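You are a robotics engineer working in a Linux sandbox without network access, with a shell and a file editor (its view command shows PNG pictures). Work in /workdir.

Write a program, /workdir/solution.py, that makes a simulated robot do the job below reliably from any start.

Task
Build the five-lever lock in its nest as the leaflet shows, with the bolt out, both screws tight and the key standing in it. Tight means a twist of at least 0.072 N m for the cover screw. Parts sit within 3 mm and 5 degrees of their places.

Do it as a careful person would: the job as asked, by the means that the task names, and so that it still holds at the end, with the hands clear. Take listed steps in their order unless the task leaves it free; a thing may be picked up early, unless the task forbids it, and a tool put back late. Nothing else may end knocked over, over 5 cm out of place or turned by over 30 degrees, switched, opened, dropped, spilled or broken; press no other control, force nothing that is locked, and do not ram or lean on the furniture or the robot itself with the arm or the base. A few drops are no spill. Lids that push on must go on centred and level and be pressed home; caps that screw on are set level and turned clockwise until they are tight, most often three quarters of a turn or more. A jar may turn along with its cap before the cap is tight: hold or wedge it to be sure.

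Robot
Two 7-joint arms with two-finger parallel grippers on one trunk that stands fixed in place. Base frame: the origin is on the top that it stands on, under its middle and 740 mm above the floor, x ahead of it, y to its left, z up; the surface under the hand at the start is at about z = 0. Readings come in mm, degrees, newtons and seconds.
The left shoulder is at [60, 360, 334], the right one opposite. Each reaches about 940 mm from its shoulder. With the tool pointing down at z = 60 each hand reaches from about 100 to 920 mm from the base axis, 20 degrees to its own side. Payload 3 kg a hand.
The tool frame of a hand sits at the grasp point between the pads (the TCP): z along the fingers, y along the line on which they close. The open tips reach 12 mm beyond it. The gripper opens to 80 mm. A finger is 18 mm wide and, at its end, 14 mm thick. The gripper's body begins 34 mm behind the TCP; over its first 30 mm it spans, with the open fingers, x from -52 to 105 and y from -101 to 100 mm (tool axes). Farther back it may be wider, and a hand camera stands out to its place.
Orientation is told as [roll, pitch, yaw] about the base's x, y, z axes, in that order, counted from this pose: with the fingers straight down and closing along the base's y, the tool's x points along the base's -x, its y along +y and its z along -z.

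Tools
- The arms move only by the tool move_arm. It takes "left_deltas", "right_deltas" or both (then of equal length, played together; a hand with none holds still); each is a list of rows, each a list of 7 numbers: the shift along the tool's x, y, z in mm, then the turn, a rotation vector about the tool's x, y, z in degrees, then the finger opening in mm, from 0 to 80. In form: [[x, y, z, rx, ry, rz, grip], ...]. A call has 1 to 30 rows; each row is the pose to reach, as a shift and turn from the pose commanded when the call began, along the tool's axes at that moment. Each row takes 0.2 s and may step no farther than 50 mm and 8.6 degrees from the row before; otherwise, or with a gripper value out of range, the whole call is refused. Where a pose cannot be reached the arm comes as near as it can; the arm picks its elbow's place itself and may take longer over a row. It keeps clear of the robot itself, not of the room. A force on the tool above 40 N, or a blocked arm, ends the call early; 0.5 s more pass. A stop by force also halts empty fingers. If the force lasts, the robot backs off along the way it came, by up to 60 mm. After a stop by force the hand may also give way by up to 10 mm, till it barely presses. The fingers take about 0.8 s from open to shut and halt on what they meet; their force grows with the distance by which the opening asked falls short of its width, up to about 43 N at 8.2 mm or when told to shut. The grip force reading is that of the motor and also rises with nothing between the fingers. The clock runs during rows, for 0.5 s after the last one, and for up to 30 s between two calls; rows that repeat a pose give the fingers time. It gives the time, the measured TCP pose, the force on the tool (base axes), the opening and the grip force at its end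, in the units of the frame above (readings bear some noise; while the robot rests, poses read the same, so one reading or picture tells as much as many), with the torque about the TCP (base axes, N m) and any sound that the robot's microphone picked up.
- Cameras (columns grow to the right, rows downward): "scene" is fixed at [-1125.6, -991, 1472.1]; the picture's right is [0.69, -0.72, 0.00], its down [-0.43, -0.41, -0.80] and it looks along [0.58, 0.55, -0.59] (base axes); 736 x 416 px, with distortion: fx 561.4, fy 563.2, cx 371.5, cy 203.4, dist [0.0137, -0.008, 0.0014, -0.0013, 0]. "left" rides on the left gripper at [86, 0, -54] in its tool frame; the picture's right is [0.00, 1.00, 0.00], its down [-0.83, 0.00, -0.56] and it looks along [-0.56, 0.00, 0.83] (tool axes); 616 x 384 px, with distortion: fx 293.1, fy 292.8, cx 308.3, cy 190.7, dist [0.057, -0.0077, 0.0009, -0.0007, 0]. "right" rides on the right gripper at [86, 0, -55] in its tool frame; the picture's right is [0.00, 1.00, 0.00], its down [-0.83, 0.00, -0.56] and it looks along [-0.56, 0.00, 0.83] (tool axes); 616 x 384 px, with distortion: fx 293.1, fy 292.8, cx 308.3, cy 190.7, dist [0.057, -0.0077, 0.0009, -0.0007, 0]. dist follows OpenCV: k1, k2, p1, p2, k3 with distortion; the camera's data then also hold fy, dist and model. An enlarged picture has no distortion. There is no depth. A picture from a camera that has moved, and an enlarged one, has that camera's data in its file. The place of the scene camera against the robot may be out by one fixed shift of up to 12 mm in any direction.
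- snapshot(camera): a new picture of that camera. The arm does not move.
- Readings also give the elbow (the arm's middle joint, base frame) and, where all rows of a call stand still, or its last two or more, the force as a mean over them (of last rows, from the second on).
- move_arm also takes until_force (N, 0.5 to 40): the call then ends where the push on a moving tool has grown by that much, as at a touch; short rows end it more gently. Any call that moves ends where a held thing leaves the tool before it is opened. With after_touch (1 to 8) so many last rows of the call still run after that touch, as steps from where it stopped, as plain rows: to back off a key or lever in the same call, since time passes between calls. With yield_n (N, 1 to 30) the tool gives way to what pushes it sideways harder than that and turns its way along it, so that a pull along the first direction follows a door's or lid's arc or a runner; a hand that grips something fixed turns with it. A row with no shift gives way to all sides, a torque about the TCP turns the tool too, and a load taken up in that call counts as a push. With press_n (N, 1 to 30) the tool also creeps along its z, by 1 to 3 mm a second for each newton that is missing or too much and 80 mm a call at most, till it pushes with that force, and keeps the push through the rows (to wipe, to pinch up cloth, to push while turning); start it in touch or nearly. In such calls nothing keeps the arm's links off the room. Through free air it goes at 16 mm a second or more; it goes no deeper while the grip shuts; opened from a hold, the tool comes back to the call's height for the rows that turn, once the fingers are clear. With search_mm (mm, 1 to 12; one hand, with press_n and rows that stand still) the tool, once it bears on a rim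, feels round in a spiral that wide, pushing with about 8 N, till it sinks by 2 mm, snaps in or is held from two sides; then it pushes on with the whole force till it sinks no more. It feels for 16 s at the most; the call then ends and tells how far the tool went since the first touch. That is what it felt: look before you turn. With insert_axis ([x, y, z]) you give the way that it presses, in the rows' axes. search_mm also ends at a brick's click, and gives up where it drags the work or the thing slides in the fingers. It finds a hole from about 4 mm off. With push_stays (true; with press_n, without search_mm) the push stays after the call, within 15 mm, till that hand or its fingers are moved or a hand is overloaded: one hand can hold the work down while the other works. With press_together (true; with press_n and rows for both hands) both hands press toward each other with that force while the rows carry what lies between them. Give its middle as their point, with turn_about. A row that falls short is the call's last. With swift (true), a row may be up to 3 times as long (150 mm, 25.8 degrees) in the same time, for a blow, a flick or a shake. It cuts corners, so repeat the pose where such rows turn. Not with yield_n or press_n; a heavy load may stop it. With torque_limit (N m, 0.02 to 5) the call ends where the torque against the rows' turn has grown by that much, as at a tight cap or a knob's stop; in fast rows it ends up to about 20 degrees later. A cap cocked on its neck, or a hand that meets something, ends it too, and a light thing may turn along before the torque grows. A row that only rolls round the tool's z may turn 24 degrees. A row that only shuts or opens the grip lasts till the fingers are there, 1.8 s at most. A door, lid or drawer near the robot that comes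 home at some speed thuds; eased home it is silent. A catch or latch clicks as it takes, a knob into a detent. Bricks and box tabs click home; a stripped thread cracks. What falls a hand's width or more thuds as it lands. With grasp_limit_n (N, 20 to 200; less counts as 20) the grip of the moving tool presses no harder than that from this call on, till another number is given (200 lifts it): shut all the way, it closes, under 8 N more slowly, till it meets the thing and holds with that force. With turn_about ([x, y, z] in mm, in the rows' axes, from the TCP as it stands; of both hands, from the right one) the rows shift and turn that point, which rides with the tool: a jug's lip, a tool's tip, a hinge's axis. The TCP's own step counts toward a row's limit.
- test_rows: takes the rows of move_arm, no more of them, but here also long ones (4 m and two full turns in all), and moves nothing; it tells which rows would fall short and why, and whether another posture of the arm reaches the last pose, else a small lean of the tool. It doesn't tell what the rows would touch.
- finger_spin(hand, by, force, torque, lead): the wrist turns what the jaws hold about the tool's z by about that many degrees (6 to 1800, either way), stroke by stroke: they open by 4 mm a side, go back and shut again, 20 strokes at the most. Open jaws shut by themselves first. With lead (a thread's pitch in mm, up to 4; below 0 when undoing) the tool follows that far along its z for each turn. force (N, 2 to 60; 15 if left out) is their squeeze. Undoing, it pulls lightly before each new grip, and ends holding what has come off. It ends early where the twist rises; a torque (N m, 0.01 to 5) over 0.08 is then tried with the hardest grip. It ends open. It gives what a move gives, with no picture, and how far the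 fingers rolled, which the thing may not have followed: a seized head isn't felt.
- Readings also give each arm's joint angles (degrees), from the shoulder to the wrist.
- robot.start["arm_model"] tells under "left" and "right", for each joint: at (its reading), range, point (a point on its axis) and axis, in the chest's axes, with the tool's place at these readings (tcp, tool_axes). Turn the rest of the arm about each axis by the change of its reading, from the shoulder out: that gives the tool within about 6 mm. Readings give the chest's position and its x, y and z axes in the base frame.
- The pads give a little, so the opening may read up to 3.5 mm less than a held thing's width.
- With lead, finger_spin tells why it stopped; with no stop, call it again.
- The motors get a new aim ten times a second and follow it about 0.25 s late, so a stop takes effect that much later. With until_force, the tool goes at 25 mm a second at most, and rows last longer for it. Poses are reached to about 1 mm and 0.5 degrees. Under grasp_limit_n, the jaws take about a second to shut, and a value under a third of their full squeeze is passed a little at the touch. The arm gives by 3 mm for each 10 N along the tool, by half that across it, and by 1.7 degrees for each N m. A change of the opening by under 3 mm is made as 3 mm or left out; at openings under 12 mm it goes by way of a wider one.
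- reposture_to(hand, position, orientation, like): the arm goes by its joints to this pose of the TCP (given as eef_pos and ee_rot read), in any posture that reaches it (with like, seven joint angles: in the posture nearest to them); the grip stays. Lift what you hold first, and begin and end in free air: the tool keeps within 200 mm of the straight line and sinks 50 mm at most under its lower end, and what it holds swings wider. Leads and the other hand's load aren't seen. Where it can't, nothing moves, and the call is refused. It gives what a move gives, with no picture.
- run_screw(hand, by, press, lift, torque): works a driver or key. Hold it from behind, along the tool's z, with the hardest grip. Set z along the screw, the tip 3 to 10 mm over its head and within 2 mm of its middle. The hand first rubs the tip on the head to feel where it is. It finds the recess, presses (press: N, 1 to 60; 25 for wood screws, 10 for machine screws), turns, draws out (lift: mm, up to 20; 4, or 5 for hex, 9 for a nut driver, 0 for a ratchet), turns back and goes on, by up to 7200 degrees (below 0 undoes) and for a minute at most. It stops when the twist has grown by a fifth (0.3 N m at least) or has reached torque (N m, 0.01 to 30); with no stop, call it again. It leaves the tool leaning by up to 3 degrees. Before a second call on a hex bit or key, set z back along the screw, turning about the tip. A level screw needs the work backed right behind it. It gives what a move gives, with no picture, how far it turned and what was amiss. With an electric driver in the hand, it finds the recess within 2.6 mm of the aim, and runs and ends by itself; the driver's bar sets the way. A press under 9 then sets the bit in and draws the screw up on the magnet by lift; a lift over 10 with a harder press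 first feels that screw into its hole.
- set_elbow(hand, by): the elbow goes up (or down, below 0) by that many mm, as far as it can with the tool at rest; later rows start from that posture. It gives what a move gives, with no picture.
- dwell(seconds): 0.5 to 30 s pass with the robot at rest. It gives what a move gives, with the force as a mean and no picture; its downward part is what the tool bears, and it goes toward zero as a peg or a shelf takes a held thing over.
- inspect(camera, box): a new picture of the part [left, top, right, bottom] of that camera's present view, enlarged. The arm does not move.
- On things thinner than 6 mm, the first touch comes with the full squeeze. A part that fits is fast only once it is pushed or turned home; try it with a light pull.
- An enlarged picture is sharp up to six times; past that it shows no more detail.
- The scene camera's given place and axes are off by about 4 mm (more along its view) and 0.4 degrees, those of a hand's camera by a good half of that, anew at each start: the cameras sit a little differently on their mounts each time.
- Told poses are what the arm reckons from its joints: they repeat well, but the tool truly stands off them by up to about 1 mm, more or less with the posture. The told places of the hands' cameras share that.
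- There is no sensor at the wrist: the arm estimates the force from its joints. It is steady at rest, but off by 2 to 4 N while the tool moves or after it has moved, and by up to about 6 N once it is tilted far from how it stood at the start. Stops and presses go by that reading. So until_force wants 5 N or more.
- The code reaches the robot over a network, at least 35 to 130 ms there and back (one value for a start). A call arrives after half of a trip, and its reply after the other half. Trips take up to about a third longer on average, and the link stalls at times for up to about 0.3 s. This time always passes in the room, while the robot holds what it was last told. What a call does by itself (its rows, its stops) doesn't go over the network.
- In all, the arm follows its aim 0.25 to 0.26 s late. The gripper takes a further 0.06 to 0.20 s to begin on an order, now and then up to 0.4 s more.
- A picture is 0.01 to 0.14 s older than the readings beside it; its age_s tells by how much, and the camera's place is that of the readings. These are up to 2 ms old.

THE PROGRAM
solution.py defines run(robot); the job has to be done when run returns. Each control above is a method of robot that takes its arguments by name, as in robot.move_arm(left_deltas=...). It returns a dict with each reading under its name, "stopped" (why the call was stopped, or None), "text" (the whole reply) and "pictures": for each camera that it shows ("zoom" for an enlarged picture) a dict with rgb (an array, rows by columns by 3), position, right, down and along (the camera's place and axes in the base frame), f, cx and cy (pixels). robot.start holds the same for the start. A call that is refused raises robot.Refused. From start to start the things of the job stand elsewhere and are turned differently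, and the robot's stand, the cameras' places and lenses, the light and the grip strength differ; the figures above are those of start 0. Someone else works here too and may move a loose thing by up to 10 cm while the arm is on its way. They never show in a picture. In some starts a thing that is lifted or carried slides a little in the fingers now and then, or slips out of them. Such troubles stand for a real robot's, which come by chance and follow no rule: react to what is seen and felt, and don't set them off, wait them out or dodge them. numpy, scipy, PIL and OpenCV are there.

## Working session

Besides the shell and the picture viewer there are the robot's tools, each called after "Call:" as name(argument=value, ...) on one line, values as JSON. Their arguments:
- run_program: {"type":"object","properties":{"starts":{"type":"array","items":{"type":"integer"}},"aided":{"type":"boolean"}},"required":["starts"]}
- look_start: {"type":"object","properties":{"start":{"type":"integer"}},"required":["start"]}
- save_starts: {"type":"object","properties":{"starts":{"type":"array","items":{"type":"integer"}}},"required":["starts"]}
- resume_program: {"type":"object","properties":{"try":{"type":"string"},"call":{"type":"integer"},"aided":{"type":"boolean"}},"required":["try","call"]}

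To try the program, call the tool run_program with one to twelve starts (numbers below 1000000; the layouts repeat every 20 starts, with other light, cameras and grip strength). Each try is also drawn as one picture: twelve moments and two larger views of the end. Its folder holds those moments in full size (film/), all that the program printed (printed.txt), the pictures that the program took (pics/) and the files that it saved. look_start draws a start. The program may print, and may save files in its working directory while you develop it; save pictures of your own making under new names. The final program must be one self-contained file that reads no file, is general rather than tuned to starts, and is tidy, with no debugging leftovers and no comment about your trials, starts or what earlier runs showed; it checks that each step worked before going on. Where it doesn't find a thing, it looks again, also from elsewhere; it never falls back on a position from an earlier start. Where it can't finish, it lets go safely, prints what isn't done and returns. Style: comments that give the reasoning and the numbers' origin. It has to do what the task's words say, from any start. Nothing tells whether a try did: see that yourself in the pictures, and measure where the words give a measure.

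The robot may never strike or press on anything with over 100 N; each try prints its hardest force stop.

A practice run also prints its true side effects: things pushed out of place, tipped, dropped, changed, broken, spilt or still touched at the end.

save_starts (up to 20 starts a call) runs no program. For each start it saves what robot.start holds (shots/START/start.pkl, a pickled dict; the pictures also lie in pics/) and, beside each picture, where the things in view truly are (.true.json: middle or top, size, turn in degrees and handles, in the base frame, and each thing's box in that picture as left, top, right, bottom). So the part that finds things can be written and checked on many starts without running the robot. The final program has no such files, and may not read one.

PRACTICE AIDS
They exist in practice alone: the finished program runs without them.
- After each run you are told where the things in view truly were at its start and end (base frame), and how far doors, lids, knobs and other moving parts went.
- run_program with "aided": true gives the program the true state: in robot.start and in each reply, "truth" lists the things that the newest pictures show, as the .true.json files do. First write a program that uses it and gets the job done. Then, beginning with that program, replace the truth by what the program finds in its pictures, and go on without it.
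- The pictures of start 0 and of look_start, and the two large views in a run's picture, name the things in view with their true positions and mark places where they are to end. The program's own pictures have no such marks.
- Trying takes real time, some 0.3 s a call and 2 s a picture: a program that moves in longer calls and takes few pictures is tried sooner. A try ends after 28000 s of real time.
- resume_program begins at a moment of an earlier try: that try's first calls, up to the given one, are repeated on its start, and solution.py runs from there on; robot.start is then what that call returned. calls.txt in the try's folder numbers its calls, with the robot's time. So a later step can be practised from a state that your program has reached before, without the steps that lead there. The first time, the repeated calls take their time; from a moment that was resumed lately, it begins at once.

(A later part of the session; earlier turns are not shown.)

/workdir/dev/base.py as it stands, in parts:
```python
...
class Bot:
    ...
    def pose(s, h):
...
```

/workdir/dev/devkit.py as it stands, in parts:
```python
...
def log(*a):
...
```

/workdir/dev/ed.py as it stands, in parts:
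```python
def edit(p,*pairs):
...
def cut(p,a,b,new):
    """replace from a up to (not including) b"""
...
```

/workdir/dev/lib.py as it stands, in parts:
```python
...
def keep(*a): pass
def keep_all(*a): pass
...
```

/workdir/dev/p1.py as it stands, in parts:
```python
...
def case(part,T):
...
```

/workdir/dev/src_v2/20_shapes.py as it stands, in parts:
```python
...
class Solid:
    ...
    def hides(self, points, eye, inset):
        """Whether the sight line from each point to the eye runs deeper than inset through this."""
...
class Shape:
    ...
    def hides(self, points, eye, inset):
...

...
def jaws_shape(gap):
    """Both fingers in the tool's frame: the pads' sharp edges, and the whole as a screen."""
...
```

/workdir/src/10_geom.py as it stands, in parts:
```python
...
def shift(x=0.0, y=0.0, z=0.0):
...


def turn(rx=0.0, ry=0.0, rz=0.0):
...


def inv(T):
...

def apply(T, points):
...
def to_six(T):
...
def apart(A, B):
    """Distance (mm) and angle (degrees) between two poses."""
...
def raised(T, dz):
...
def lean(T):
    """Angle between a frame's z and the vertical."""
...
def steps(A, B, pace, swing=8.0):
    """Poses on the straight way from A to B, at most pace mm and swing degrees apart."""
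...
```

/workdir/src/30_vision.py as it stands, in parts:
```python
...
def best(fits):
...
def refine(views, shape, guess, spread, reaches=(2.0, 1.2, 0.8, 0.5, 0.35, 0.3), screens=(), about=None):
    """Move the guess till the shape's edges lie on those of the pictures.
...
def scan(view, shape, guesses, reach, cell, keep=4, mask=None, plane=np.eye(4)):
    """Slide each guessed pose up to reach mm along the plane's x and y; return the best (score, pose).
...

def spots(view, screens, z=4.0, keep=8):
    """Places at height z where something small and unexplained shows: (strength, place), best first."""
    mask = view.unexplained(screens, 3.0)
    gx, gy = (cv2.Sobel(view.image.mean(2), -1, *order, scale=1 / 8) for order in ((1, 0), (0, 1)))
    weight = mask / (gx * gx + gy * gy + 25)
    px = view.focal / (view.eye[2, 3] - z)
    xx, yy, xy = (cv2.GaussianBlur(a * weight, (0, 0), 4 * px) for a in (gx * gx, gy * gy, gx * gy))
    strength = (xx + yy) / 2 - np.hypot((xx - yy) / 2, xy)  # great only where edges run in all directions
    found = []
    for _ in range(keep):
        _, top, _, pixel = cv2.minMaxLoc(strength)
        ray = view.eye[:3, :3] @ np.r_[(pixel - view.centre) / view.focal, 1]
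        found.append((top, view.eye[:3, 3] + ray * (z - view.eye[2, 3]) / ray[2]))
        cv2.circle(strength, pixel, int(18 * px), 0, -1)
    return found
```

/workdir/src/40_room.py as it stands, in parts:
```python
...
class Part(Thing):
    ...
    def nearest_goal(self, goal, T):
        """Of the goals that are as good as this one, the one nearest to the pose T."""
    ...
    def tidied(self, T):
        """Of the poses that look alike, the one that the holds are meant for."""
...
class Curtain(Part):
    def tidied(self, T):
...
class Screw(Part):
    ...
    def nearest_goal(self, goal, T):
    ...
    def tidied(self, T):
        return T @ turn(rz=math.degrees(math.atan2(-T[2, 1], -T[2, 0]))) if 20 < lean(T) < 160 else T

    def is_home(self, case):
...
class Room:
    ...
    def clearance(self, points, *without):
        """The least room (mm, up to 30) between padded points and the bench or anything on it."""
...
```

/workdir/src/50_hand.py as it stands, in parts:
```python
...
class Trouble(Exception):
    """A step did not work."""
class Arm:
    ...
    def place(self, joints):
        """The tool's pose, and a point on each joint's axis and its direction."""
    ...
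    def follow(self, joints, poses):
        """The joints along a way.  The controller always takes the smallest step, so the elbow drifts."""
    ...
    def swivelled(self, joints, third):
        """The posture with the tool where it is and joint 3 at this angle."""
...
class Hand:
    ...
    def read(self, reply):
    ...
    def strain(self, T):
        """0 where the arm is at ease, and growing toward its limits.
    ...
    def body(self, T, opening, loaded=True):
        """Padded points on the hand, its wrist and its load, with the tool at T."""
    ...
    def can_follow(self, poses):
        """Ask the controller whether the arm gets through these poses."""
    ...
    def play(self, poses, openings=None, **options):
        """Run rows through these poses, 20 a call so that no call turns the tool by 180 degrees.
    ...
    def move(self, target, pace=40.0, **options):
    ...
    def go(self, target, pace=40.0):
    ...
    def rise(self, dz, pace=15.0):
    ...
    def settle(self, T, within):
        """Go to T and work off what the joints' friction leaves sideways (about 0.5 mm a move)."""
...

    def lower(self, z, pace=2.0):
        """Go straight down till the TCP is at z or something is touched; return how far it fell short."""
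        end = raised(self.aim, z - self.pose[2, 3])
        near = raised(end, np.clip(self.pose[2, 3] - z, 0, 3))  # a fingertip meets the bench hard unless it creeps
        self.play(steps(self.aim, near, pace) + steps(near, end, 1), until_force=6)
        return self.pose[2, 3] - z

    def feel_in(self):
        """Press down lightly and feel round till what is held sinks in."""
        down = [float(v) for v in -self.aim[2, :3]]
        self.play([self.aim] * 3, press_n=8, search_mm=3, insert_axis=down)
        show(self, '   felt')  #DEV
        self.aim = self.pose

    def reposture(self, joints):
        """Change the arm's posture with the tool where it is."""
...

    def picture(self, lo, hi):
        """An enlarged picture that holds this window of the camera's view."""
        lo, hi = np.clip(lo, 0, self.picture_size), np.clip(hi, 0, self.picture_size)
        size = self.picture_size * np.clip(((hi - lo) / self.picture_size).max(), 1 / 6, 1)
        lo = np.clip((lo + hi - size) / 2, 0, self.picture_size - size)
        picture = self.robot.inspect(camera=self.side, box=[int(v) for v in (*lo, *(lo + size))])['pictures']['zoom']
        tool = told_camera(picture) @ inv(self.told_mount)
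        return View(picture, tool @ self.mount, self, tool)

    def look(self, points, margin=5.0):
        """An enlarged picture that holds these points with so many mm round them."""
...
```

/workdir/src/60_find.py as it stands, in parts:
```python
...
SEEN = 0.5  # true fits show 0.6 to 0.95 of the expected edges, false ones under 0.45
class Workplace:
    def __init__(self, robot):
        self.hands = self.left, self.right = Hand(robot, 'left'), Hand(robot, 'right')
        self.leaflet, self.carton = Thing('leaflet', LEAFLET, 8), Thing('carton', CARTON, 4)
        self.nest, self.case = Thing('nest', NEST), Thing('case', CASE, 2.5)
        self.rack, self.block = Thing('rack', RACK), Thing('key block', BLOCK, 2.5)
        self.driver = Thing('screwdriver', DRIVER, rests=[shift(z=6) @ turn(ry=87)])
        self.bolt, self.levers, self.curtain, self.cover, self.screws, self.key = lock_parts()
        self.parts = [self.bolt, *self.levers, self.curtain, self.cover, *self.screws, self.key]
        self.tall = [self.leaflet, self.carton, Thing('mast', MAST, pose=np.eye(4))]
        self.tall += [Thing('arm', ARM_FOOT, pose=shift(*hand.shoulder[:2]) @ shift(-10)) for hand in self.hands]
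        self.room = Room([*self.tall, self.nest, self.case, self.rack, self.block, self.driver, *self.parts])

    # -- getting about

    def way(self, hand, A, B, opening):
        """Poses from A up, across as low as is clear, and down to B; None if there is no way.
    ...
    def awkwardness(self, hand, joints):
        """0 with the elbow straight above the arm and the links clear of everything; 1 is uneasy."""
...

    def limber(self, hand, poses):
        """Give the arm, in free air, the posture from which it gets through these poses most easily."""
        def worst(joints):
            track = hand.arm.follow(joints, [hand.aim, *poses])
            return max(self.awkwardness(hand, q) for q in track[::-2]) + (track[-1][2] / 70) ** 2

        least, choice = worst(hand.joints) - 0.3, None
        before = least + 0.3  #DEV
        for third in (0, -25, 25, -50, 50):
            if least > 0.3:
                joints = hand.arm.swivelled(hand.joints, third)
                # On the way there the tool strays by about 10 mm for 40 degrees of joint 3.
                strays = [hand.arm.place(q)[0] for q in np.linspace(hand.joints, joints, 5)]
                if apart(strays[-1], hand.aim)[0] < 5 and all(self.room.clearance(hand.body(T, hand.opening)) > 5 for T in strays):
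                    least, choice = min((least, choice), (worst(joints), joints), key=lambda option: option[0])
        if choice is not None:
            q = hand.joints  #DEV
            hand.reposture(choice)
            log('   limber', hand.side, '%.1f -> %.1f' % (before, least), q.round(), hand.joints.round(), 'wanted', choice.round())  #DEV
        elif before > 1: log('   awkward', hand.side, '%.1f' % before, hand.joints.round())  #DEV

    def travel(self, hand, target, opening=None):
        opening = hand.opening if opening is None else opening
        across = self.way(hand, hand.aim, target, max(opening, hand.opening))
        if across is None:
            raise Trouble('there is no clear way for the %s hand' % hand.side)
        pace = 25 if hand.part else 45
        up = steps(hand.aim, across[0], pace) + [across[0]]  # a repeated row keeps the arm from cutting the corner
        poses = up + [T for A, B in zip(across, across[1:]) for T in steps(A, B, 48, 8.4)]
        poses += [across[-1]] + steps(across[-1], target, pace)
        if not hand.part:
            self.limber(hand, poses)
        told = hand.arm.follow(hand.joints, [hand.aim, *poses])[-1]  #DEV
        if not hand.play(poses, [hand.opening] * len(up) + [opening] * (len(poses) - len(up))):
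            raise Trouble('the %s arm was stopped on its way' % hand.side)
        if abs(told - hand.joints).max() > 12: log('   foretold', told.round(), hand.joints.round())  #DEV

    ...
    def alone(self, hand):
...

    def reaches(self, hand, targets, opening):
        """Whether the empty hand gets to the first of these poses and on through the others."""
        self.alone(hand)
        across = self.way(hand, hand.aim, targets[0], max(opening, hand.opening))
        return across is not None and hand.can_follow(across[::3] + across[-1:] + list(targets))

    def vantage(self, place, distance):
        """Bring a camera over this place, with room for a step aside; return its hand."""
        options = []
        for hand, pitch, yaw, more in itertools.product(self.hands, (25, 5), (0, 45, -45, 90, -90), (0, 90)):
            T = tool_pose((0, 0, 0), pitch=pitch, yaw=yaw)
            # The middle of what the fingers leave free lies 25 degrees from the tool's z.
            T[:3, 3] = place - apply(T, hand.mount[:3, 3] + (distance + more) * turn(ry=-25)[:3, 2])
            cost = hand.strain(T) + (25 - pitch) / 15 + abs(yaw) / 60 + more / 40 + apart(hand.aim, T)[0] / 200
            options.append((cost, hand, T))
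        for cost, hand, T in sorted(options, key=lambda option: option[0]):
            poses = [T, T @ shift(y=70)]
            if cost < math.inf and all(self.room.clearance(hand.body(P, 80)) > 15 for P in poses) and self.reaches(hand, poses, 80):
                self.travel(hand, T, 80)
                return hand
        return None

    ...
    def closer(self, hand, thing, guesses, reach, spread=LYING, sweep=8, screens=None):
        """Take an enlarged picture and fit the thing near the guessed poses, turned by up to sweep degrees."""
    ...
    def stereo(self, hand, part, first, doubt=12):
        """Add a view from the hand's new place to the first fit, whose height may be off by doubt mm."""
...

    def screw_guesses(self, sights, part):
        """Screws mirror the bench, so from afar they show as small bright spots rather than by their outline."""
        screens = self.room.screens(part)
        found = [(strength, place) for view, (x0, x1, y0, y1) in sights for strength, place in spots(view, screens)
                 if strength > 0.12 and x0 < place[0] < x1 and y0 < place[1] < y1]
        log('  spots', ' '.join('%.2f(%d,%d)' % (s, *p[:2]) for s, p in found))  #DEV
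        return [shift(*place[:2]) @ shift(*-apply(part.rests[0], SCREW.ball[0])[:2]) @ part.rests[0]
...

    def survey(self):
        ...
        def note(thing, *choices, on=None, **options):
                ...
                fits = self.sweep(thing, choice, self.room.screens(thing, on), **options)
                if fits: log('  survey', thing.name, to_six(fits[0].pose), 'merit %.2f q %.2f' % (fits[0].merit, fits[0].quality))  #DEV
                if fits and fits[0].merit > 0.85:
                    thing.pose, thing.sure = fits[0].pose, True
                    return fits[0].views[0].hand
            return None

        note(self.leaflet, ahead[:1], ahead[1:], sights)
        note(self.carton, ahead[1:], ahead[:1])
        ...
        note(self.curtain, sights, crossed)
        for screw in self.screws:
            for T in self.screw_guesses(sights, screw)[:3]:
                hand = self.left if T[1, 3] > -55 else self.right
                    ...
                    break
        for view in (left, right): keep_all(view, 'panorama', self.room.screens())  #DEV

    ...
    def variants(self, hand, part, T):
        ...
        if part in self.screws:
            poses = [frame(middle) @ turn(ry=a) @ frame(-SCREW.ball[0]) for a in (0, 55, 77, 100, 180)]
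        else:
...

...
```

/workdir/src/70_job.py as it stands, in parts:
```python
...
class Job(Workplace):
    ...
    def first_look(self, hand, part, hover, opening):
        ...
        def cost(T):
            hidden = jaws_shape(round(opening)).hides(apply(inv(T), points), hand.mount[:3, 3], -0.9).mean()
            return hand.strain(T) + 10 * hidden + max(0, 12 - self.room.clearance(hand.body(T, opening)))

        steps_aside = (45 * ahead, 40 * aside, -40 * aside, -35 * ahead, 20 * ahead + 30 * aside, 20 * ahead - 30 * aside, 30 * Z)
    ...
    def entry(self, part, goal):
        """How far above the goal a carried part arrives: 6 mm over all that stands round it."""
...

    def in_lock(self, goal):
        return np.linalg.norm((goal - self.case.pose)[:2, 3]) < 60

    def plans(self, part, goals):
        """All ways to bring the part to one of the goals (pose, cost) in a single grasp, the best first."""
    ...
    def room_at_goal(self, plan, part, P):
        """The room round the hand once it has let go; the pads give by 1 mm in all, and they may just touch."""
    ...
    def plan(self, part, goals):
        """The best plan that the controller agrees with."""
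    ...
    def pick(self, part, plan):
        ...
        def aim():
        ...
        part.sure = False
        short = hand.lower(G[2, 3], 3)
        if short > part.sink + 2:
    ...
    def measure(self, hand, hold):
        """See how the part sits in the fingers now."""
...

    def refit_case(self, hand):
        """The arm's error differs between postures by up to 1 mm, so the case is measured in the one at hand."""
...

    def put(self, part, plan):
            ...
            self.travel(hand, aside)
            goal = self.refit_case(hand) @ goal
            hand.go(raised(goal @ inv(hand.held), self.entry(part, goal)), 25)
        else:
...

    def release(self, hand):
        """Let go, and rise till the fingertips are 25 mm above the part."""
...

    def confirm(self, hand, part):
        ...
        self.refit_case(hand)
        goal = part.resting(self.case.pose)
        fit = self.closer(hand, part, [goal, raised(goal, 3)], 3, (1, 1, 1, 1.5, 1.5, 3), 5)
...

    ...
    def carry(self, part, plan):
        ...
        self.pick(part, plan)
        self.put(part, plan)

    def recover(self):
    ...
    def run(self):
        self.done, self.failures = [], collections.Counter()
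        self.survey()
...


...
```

View /tmp/m.png

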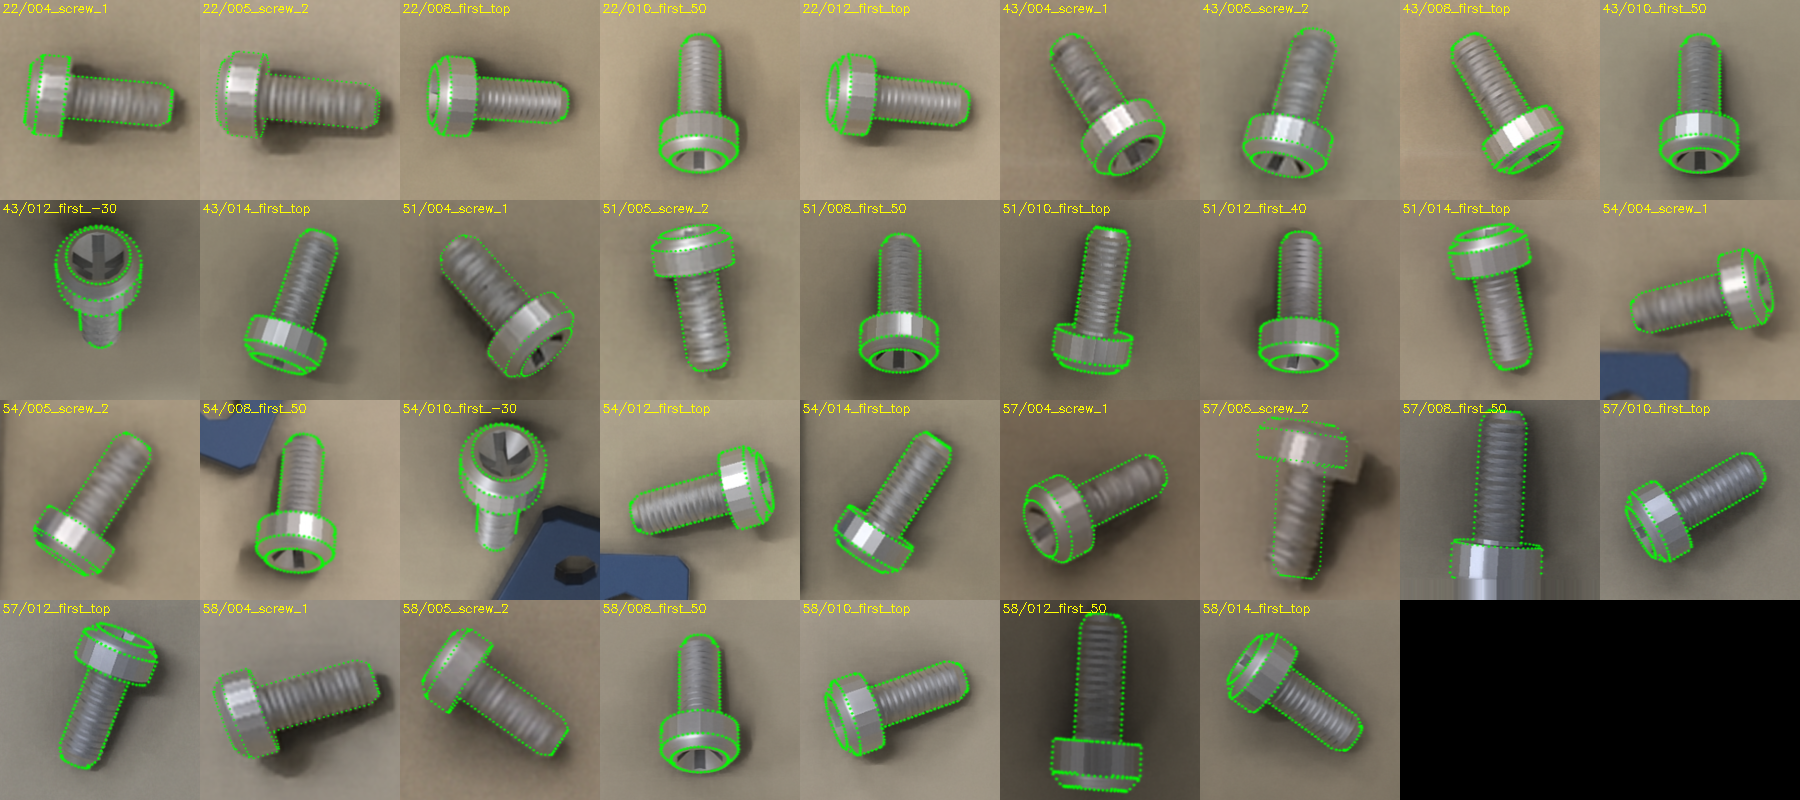

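```bash
cd /workdir; export OPENBLAS_NUM_THREADS=1; cat > /tmp/e.py <<'EOF'
exec(open('dev/ed.py').read())
cut('60_find.py','    def limber(self, hand, poses):','    def travel(self','''    def easiest(self, hand, joints, poses):
        """The joints' track through these poses and its awkwardness, after a change of posture at the first if that pays."""
        def tried(start, effort):
            track = hand.arm.follow(start, poses)
            return max(self.awkwardness(hand, q) for q in track[::-2]) + (track[-1][2] / 70) ** 2 + effort, track

        options = [tried(joints, 0)]
        for third in (0, -25, 25, -50, 50):
            if min(cost for cost, _ in options) > 0.6:
                start = hand.arm.swivelled(joints, third)
                # On the way there the tool strays by about 10 mm for 40 degrees of joint 3.
                strays = [hand.arm.place(q)[0] for q in np.linspace(joints, start, 5)]
                if apart(strays[-1], strays[0])[0] < 1 and all(self.room.clearance(hand.body(T, hand.opening)) > 5 for T in strays[1:4]):
                    options.append(tried(start, 0.3))
        return min(options, key=lambda option: option[0])

    def limber(self, hand, poses):
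        """Give the arm, in free air, the posture from which it gets through these poses most easily."""
        cost, track = self.easiest(hand, hand.joints, [hand.aim, *poses])
        if track[0] is not hand.joints:
            q = hand.joints  #DEV
            hand.reposture(track[0])
            log('   limber', hand.side, '%.1f' % cost, q.round(), hand.joints.round(), 'REFUSED' if abs(hand.joints - track[0]).max() > 12 else '')  #DEV
        elif cost > 1: log('   awkward', hand.side, '%.1f' % cost, hand.joints.round())  #DEV

''')
cut('60_find.py','    def reaches(self','    def vantage(self','''    def reaches(self, hand, targets, opening):
        """Whether the empty hand gets to the first of these poses and on through the others."""
        across = self.way(hand, hand.aim, targets[0], max(opening, hand.opening))
        if across is None:
            return False
        cost, track = self.easiest(hand, hand.joints, [hand.aim, *across, targets[0]])
        if cost > 2.5 + self.awkwardness(hand, hand.joints) or self.easiest(hand, track[-1], targets)[0] > 2.5:
            log('   uneasy', hand.side, '%.1f' % cost, track[-1].round())  #DEV
            return False
        self.alone(hand)
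        return hand.can_follow(across[::3] + across[-1:] + list(targets))

''')
cut('60_find.py','''        for screw in self.screws:
            for T in self.screw_guesses''','        for view in (left, right): keep_all','''        screws = list(self.screws)
        for T in sorted(self.screw_guesses(sights, None), key=lambda T: apart(T, self.case.pose)[0]):
            fit = screws and self.closer(self.left if T[1, 3] > -55 else self.right, screws[0], [T], 9, sweep=180)
            if fit and fit.quality > SEEN + 0.03:
                screw = screws.pop(0)
                screw.pose, screw.sure = screw.tidied(fit.pose), True
''')
edit('30_vision.py',('z=4.0, keep=8','z=4.0, keep=12'))
edit('60_find.py',("for a in (0, 55, 77, 100, 180)]","for a in (0, 20, 38, 56, 77, 100, 180)]"),
("""        if fits:
            hand.go(hand.aim @ shift(y=70))
        return any(self.stereo(hand, part, fit, 30) for fit in sorted(fits, key=lambda fit: -fit.merit)[:4])
""","""        if fits:
            hand.go(hand.aim @ shift(y=70))
        found = any(self.stereo(hand, part, fit, 30) for fit in sorted(fits, key=lambda fit: -fit.merit)[:4])
        if found and self.in_lock(part.pose):
            self.refit_case(hand)
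        return found
"""),
('''    def screw_guesses(self''','''    def in_lock(self, T):
        return np.linalg.norm((T - self.case.pose)[:2, 3]) < 62

    def case_view(self, hand):
        view = hand.look(apply(self.case.pose, self.case.shape.points), 4)
        view.screens += [(hand.part.shape, view.tool @ hand.held)] if hand.part else []
        return view

    def refit_case(self, hand, *earlier):
        """Measure the case in the posture at hand, since the arm's error differs by up to 1 mm; return the change."""
        shape, views = self.case.shape, [*earlier, self.case_view(hand)]
        screens = self.room.screens(self.case, self.nest, hand.part)
        guesses = [T for view in views for _, T in scan(view, shape, [self.case.pose], 3, 0.7, 1)] + [self.case.pose]
        fit = best(refine(views, shape, T, (1, 1, 0.6, 0.2, 0.2, 0.5), (1.2, 0.8, 0.5, 0.35, 0.3), screens) for T in guesses)
        for view in earlier: keep_all(view, 'case first', [(shape, fit.pose, (0, 255, 0), screens)], screens)  #DEV
        keep(views[-1], 'case', fit, screens, 'change %s' % to_six(inv(self.case.pose) @ fit.pose))  #DEV
        change = fit.pose @ inv(self.case.pose) if fit.quality > SEEN else np.eye(4)
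        for thing in (self.case, self.nest, *self.done):
            thing.pose = change @ thing.pose
        return change

    def screw_guesses(self'''),
("""        self.room = Room([*self.tall, self.nest, self.case, self.rack, self.block, self.driver, *self.parts])
""","""        self.room = Room([*self.tall, self.nest, self.case, self.rack, self.block, self.driver, *self.parts])
        self.done = []  # the parts that are in the lock
"""))
edit('40_room.py',("""        return T @ turn(rz=math.degrees(math.atan2(-T[2, 1], -T[2, 0]))) if 20 < lean(T) < 160 else T
""","""        x, y = -T[2, :2] if 15 < lean(T) < 165 else T[0, :2]
        return T @ turn(rz=math.degrees(math.atan2(y, x)))
"""))
cut('50_hand.py','    def lower(self','    def feel_in','''    def lower(self, z, pace=2.0, enough=math.inf):
        """Go straight down till the TCP is at z or something is touched; return how far it fell short.

        The force reading wavers, so a touch that leaves it more than enough mm short is tried once more.
        """
        for _ in range(2):
            end = raised(self.aim, z - self.pose[2, 3])
            near = raised(end, np.clip(self.pose[2, 3] - z, 0, 3))  # a fingertip meets the bench hard unless it creeps
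            self.play(steps(self.aim, near, pace) + steps(near, end, 1), until_force=6)
            if self.pose[2, 3] - z < enough:
                break
        return self.pose[2, 3] - z

''')
edit('50_hand.py',('''    def picture(self, lo, hi):''','''    def sees(self, T, points, opening):
        """The share of these points that the camera would see with the tool at T."""
        P = apply(inv(T), points)
        Q = apply(inv(self.mount), P)
        inside = (np.abs(self.focal * Q[:, :2] / Q[:, 2:]) < self.picture_size / 2 - 15).all(1)
        return (inside & ~jaws_shape(round(opening)).hides(P, self.mount[:3, 3], -0.9)).mean()

    def picture(self, lo, hi):'''))
edit('70_job.py',("""            hidden = jaws_shape(round(opening)).hides(apply(inv(T), points), hand.mount[:3, 3], -0.9).mean()
            return hand.strain(T) + 10 * hidden + max(0, 12 - self.room.clearance(hand.body(T, opening)))
""","""            return hand.strain(T) - 10 * hand.sees(T, points, opening) + max(0, 12 - self.room.clearance(hand.body(T, opening)))
"""),
("""    def in_lock(self, goal):
        return np.linalg.norm((goal - self.case.pose)[:2, 3]) < 60

""",""),
("short = hand.lower(G[2, 3], 3)","short = hand.lower(G[2, 3], 3, part.sink + 2)"),
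("self.done, self.failures = [], collections.Counter()","self.failures = collections.Counter()"),
("""        self.refit_case(hand)
        goal = part.resting""","""        goal = part.resting"""))
cut('70_job.py','    def refit_case(self','    def release(self','''    def arrive(self, hand, part, goal):
        """Bring the part over its place in the lock, measuring the case on the way; return the corrected goal.

        It takes two views to tell the distance, and from straight above the cover would hide the whole case.
        """
        arrival, wide = raised(goal @ inv(hand.held), self.entry(part, goal)), 85 if part is self.cover else 40
        sides = sorted((raised(arrival @ shift(y=y), 15) for y in (-wide, wide)), key=lambda T: apart(hand.aim, T)[0])
        sides = [T for T in sides if hand.strain(T) < math.inf and self.room.clearance(hand.body(T, hand.gap), part) > 5]
        *firsts, last = sides if sides and part is self.cover else sides[:1] + [arrival]
        views = []
        for T in firsts:
            self.travel(hand, T)
            views.append(self.case_view(hand))
        self.travel(hand, last)
        goal = self.refit_case(hand, *views) @ goal
        if last is not arrival:
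            self.travel(hand, raised(goal @ inv(hand.held), self.entry(part, goal)))
        return goal

    def put_down(self, part, plan):
        hand = plan.hand
        self.travel(hand, raised(plan.goal @ inv(hand.held), self.entry(part, plan.goal)))
        self.measure(hand, plan.hold)
        P = self.tool_for(plan, part, plan.goal)
        hand.settle(raised(P, 4), 2)
        hand.lower(P[2, 3] - 2)

    def put_in(self, part, plan):
        hand, goal = plan.hand, plan.goal
        for enough in (1.3, 1.3, 2.2):  # the last time, the look afterwards has to decide
            goal = self.arrive(hand, part, goal)
            self.measure(hand, plan.hold)
            P = self.tool_for(plan, part, goal)
            hand.settle(raised(P, part.entry), 0.45)
            P = raised(P, part.let_go)
            if (self.peck(hand, P) if part in self.screws else self.seat(hand, P, 0 if part.let_go else 1)) < enough:
                return
            hand.rise(P[2, 3] + self.entry(part, goal) - hand.aim[2, 3], 5)
        raise Trouble('the %s does not go into its place' % part.name)

    def tool_for(self, plan, part, goal):
        """The tool's pose that brings the part, as it sits in the fingers now, to the goal; the hand goes over it."""
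        hand = plan.hand
        P = part.nearest_goal(goal, hand.pose @ hand.held) @ inv(hand.held)
        if self.room_at_goal(plan, part, P) < -1.5:
            raise Trouble('the %s has slid too far in the fingers' % part.name)
        arrival = raised(P, self.entry(part, goal))
        if apart(hand.aim, arrival)[0] > 3 or apart(hand.aim, arrival)[1] > 2:
            hand.go(arrival, 10)
        return P

    def seat(self, hand, P, beyond):
        """Bring the tool down to P, feeling round for the way if the load catches; return how far it fell short."""
        if hand.lower(P[2, 3] - beyond, enough=1.3 + beyond) > 1.3 + beyond:
            log('  seat caught', (hand.pose - P)[:3, 3])  #DEV
            hand.feel_in()
        miss = (P - hand.pose)[:3, 3]
        log('  seat off', -miss)  #DEV
        if miss[2] > -1.3 and np.hypot(*miss[:2]) > 2:  # feeling round has dragged it along
            hand.move(shift(*miss[:2], 0.5) @ hand.aim, 2, until_force=8)
        return -miss[2]

    def peck(self, hand, P):
        """A screw that is dragged tips over in the fingers, so it is just tried along the line of sight, which is least sure."""
        for step in (0, 1.3, -1.3):
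            if step:
                hand.rise(2.5)
                hand.settle(raised(shift(*(step * np.cross(P[:3, 1], Z))) @ P, 6), 0.45)
            short = hand.lower(P[2, 3], enough=1.3)
            log('  peck', step, 'off', (hand.pose - P)[:3, 3])  #DEV
            if short < 1.3:
                break
        return short

''')
edit('70_job.py',("""        self.put(part, plan)
""","""        (self.put_in if self.in_lock(plan.goal) else self.put_down)(part, plan)
        self.release(plan.hand)
"""))
EOF
python3 /tmp/e.py && dev/mk.sh && grep -n "def screens" -A2 src/40_room.py
```

```text
244:    def screens(self, *without):
245-        return [(thing.shape, thing.pose) for thing in self.things if thing.pose is not None and thing not in without]
246-
```

Call:
run_program(starts=[22,25,27,37])

```text
start 22: the program crashed; ended at 19 s after 23 calls; force stops 0; side effects: none; picture: runs/044_start22/film.png
truly, at the start (base frame, mm): deadbolt middle [373.0, -437.0, 9.0], turned -35.0 degrees; red-dot lever middle [310.0, 248.0, 13.0], turned 2.0 degrees; green-dot lever middle [310.0, 418.0, 13.0], turned -3.0 degrees; white-dot lever middle [310.0, 191.0, 13.0], turned 1.0 degrees; blue-dot lever middle [310.0, 363.0, 13.0], turned -1.0 degrees; black-dot lever middle [310.0, 304.0, 13.0], turned 3.0 degrees; keyhole curtain middle [220.0, 99.0, 9.0], turned 173.0 degrees; lock cover middle [297.0, -149.0, 7.0], turned -41.0 degrees; lever key middle [266.0, -323.0, 41.0], turned -90.0 degrees; yellow screwdriver middle [483.0, -166.0, 15.0], turned -53.0 degrees; leaflet middle [581.0, 299.0, 133.0], turned -98.0 degrees; stock carton middle [650.0, -390.0, 45.0], turned -95.0 degrees; lock case middle [303.0, 48.0, 20.0],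 turned -90.0 degrees
truly, at the end (base frame, mm): deadbolt middle [373.0, -437.0, 9.0], turned -35.0 degrees; red-dot lever middle [310.0, 248.0, 13.0], turned 2.0 degrees; green-dot lever middle [310.0, 418.0, 13.0], turned -3.0 degrees; white-dot lever middle [310.0, 191.0, 13.0], turned 1.0 degrees; blue-dot lever middle [310.0, 363.0, 13.0], turned -1.0 degrees; black-dot lever middle [310.0, 304.0, 13.0], turned 3.0 degrees; keyhole curtain middle [220.0, 99.0, 9.0], turned 173.0 degrees; lock cover middle [297.0, -149.0, 7.0], turned -41.0 degrees; lever key middle [266.0, -323.0, 41.0], turned -90.0 degrees; cover screw middle [274.0, -400.0, 4.0], turned 85.0 degrees; cover screw middle [379.0, -331.0, 4.0], turned 82.0 degrees; lock case middle [303.0, 48.0, 20.0], turned -90.0 degrees; yellow screwdriver middle [483.0, -166.0, 15.0], turned -53.0 degrees; leaflet middle [581.0, 299.0, 133.0], turned -98.0 degrees
Traceback (most recent call last):
  File "solution.py", line 1994, in run
    job.run()
    ~~~~~~~^^
  File "solution.py", line 1978, in run
    self.survey()
    ~~~~~~~~~~~^^
  File "solution.py", line 1479, in survey
    for T in sorted(self.screw_guesses(sights, None), key=lambda T: apart(T, self.case.pose)[0]):
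                    ~~~~~~~~~~~~~~~~~~^^^^^^^^^^^^^^
  File "solution.py", line 1424, in screw_guesses
    return [shift(*place[:2]) @ shift(*-apply(part.rests[0], SCREW.ball[0])[:2]) @ part.rests[0]
                                              ^^^^^^^^^^
AttributeError: 'NoneType' object has no attribute 'rests'

start 25: the program crashed; ended at 17 s after 23 calls; force stops 0; side effects: none; picture: runs/044_start25/film.png
truly, at the start (base frame, mm): deadbolt middle [126.0, -65.0, 9.0], turned -125.0 degrees; red-dot lever middle [310.0, 198.0, 13.0], turned 2.0 degrees; green-dot lever middle [310.0, 367.0, 13.0], turned -3.0 degrees; white-dot lever middle [310.0, 141.0, 13.0], turned 1.0 degrees; blue-dot lever middle [310.0, 313.0, 13.0], turned -1.0 degrees; black-dot lever middle [310.0, 254.0, 13.0], turned 3.0 degrees; keyhole curtain middle [167.0, 40.0, 9.0], turned -86.0 degrees; lock cover middle [157.0, -224.0, 7.0], turned 116.0 degrees; lever key middle [266.0, -373.0, 41.0], turned -90.0 degrees; cover screw middle [410.0, -23.0, 4.0], turned -56.0 degrees; cover screw middle [407.0, -221.0, 4.0], turned -128.0 degrees; leaflet middle [594.0, 219.0, 133.0], turned -87.0 degrees; stock carton middle [650.0, -440.0, 45.0], turned -95.0 degrees; yellow screwdriver middle [558.0, -124.0, 15.0], turned -103.0 degrees; lock case middle [303.0, -2.0, 20.0], turned -90.0 degrees
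truly, at the end (base frame, mm): deadbolt middle [126.0, -65.0, 9.0], turned -125.0 degrees; red-dot lever middle [310.0, 198.0, 13.0], turned 2.0 degrees; green-dot lever middle [310.0, 367.0, 13.0], turned -3.0 degrees; white-dot lever middle [310.0, 141.0, 13.0], turned 1.0 degrees; blue-dot lever middle [310.0, 313.0, 13.0], turned -1.0 degrees; black-dot lever middle [310.0, 254.0, 13.0], turned 3.0 degrees; keyhole curtain middle [167.0, 40.0, 9.0], turned -86.0 degrees; lock cover middle [157.0, -224.0, 7.0], turned 116.0 degrees; lever key middle [266.0, -373.0, 41.0], turned -90.0 degrees; cover screw middle [410.0, -23.0, 4.0], turned -56.0 degrees; cover screw middle [407.0, -221.0, 4.0], turned -128.0 degrees; leaflet middle [594.0, 219.0, 133.0], turned -87.0 degrees; lock case middle [303.0, -2.0, 20.0], turned -90.0 degrees; yellow screwdriver middle [558.0, -124.0, 15.0], turned -103.0 degrees
Traceback (most recent call last):
  File "solution.py", line 1994, in run
    job.run()
    ~~~~~~~^^
  File "solution.py", line 1978, in run
    self.survey()
    ~~~~~~~~~~~^^
  File "solution.py", line 1479, in survey
    for T in sorted(self.screw_guesses(sights, None), key=lambda T: apart(T, self.case.pose)[0]):
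                    ~~~~~~~~~~~~~~~~~~^^^^^^^^^^^^^^
  File "solution.py", line 1424, in screw_guesses
    return [shift(*place[:2]) @ shift(*-apply(part.rests[0], SCREW.ball[0])[:2]) @ part.rests[0]
                                              ^^^^^^^^^^
AttributeError: 'NoneType' object has no attribute 'rests'

start 27: the program crashed; ended at 21 s after 23 calls; force stops 0; side effects: none; picture: runs/044_start27/film.png
truly, at the start (base frame, mm): deadbolt middle [225.0, -330.0, 9.0], turned -83.0 degrees; red-dot lever middle [310.0, 348.0, 13.0], turned 2.0 degrees; green-dot lever middle [310.0, 517.0, 13.0], turned -3.0 degrees; white-dot lever middle [310.0, 291.0, 13.0], turned 1.0 degrees; blue-dot lever middle [310.0, 463.0, 13.0], turned -1.0 degrees; black-dot lever middle [310.0, 404.0, 13.0], turned 3.0 degrees; keyhole curtain middle [430.0, 46.0, 9.0], turned -55.0 degrees; lock cover middle [167.0, -102.0, 7.0], turned -93.0 degrees; lever key middle [266.0, -223.0, 41.0], turned -90.0 degrees; cover screw middle [291.0, -11.0, 4.0], turned -58.0 degrees; cover screw middle [406.0, -89.0, 4.0], turned 145.0 degrees; leaflet middle [604.0, 352.0, 133.0], turned -83.0 degrees; yellow screwdriver middle [514.0, 9.0, 15.0], turned -71.0 degrees; stock carton middle [650.0, -290.0, 45.0], turned -95.0 degrees; lock case middle [303.0, 148.0, 20.0], turned -90.0 degrees
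truly, at the end (base frame, mm): deadbolt middle [225.0, -330.0, 9.0], turned -83.0 degrees; red-dot lever middle [310.0, 348.0, 13.0], turned 2.0 degrees; white-dot lever middle [310.0, 291.0, 13.0], turned 1.0 degrees; blue-dot lever middle [310.0, 463.0, 13.0], turned -1.0 degrees; black-dot lever middle [310.0, 404.0, 13.0], turned 3.0 degrees; keyhole curtain middle [430.0, 46.0, 9.0], turned -55.0 degrees; lock cover middle [167.0, -102.0, 7.0], turned -93.0 degrees; lever key middle [266.0, -223.0, 41.0], turned -90.0 degrees; cover screw middle [291.0, -11.0, 4.0], turned -58.0 degrees; cover screw middle [406.0, -89.0, 4.0], turned 145.0 degrees; lock case middle [303.0, 148.0, 20.0], turned -90.0 degrees; yellow screwdriver middle [514.0, 9.0, 15.0], turned -71.0 degrees
Traceback (most recent call last):
  File "solution.py", line 1994, in run
    job.run()
    ~~~~~~~^^
  File "solution.py", line 1978, in run
    self.survey()
    ~~~~~~~~~~~^^
  File "solution.py", line 1479, in survey
    for T in sorted(self.screw_guesses(sights, None), key=lambda T: apart(T, self.case.pose)[0]):
                    ~~~~~~~~~~~~~~~~~~^^^^^^^^^^^^^^
  File "solution.py", line 1424, in screw_guesses
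    return [shift(*place[:2]) @ shift(*-apply(part.rests[0], SCREW.ball[0])[:2]) @ part.rests[0]
                                              ^^^^^^^^^^
AttributeError: 'NoneType' object has no attribute 'rests'

start 37: the program crashed; ended at 18 s after 23 calls; force stops 0; side effects: none; picture: runs/044_start37/film.png
truly, at the start (base frame, mm): deadbolt middle [98.0, -94.0, 9.0], turned 158.0 degrees; red-dot lever middle [310.0, 148.0, 13.0], turned 2.0 degrees; green-dot lever middle [310.0, 317.0, 13.0], turned -3.0 degrees; white-dot lever middle [310.0, 91.0, 13.0], turned 1.0 degrees; blue-dot lever middle [310.0, 263.0, 13.0], turned -1.0 degrees; black-dot lever middle [310.0, 204.0, 13.0], turned 3.0 degrees; keyhole curtain middle [404.0, -71.0, 9.0], turned -91.0 degrees; lock cover middle [339.0, -337.0, 7.0], turned -78.0 degrees; lever key middle [266.0, -423.0, 41.0], turned -90.0 degrees; leaflet middle [594.0, 120.0, 133.0], turned -98.0 degrees; stock carton middle [650.0, -490.0, 45.0], turned -95.0 degrees; yellow screwdriver middle [461.0, -238.0, 15.0], turned -97.0 degrees
truly, at the end (base frame, mm): deadbolt middle [98.0, -94.0, 9.0], turned 158.0 degrees; red-dot lever middle [310.0, 148.0, 13.0], turned 2.0 degrees; green-dot lever middle [310.0, 317.0, 13.0], turned -3.0 degrees; white-dot lever middle [310.0, 91.0, 13.0], turned 1.0 degrees; blue-dot lever middle [310.0, 263.0, 13.0], turned -1.0 degrees; black-dot lever middle [310.0, 204.0, 13.0], turned 3.0 degrees; keyhole curtain middle [404.0, -71.0, 9.0], turned -91.0 degrees; lock cover middle [339.0, -337.0, 7.0], turned -78.0 degrees; lever key middle [266.0, -423.0, 41.0], turned -90.0 degrees; cover screw middle [186.0, -366.0, 3.0], turned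 -72.0 degrees; cover screw middle [193.0, -165.0, 4.0], turned 119.0 degrees; leaflet middle [594.0, 120.0, 133.0], turned -98.0 degrees; yellow screwdriver middle [461.0, -238.0, 15.0], turned -97.0 degrees; lock case middle [303.0, -52.0, 20.0], turned -90.0 degrees
Traceback (most recent call last):
  File "solution.py", line 1994, in run
    job.run()
    ~~~~~~~^^
  File "solution.py", line 1978, in run
    self.survey()
    ~~~~~~~~~~~^^
  File "solution.py", line 1479, in survey
    for T in sorted(self.screw_guesses(sights, None), key=lambda T: apart(T, self.case.pose)[0]):
                    ~~~~~~~~~~~~~~~~~~^^^^^^^^^^^^^^
  File "solution.py", line 1424, in screw_guesses
    return [shift(*place[:2]) @ shift(*-apply(part.rests[0], SCREW.ball[0])[:2]) @ part.rests[0]
                                              ^^^^^^^^^^
AttributeError: 'NoneType' object has no attribute 'rests'
```

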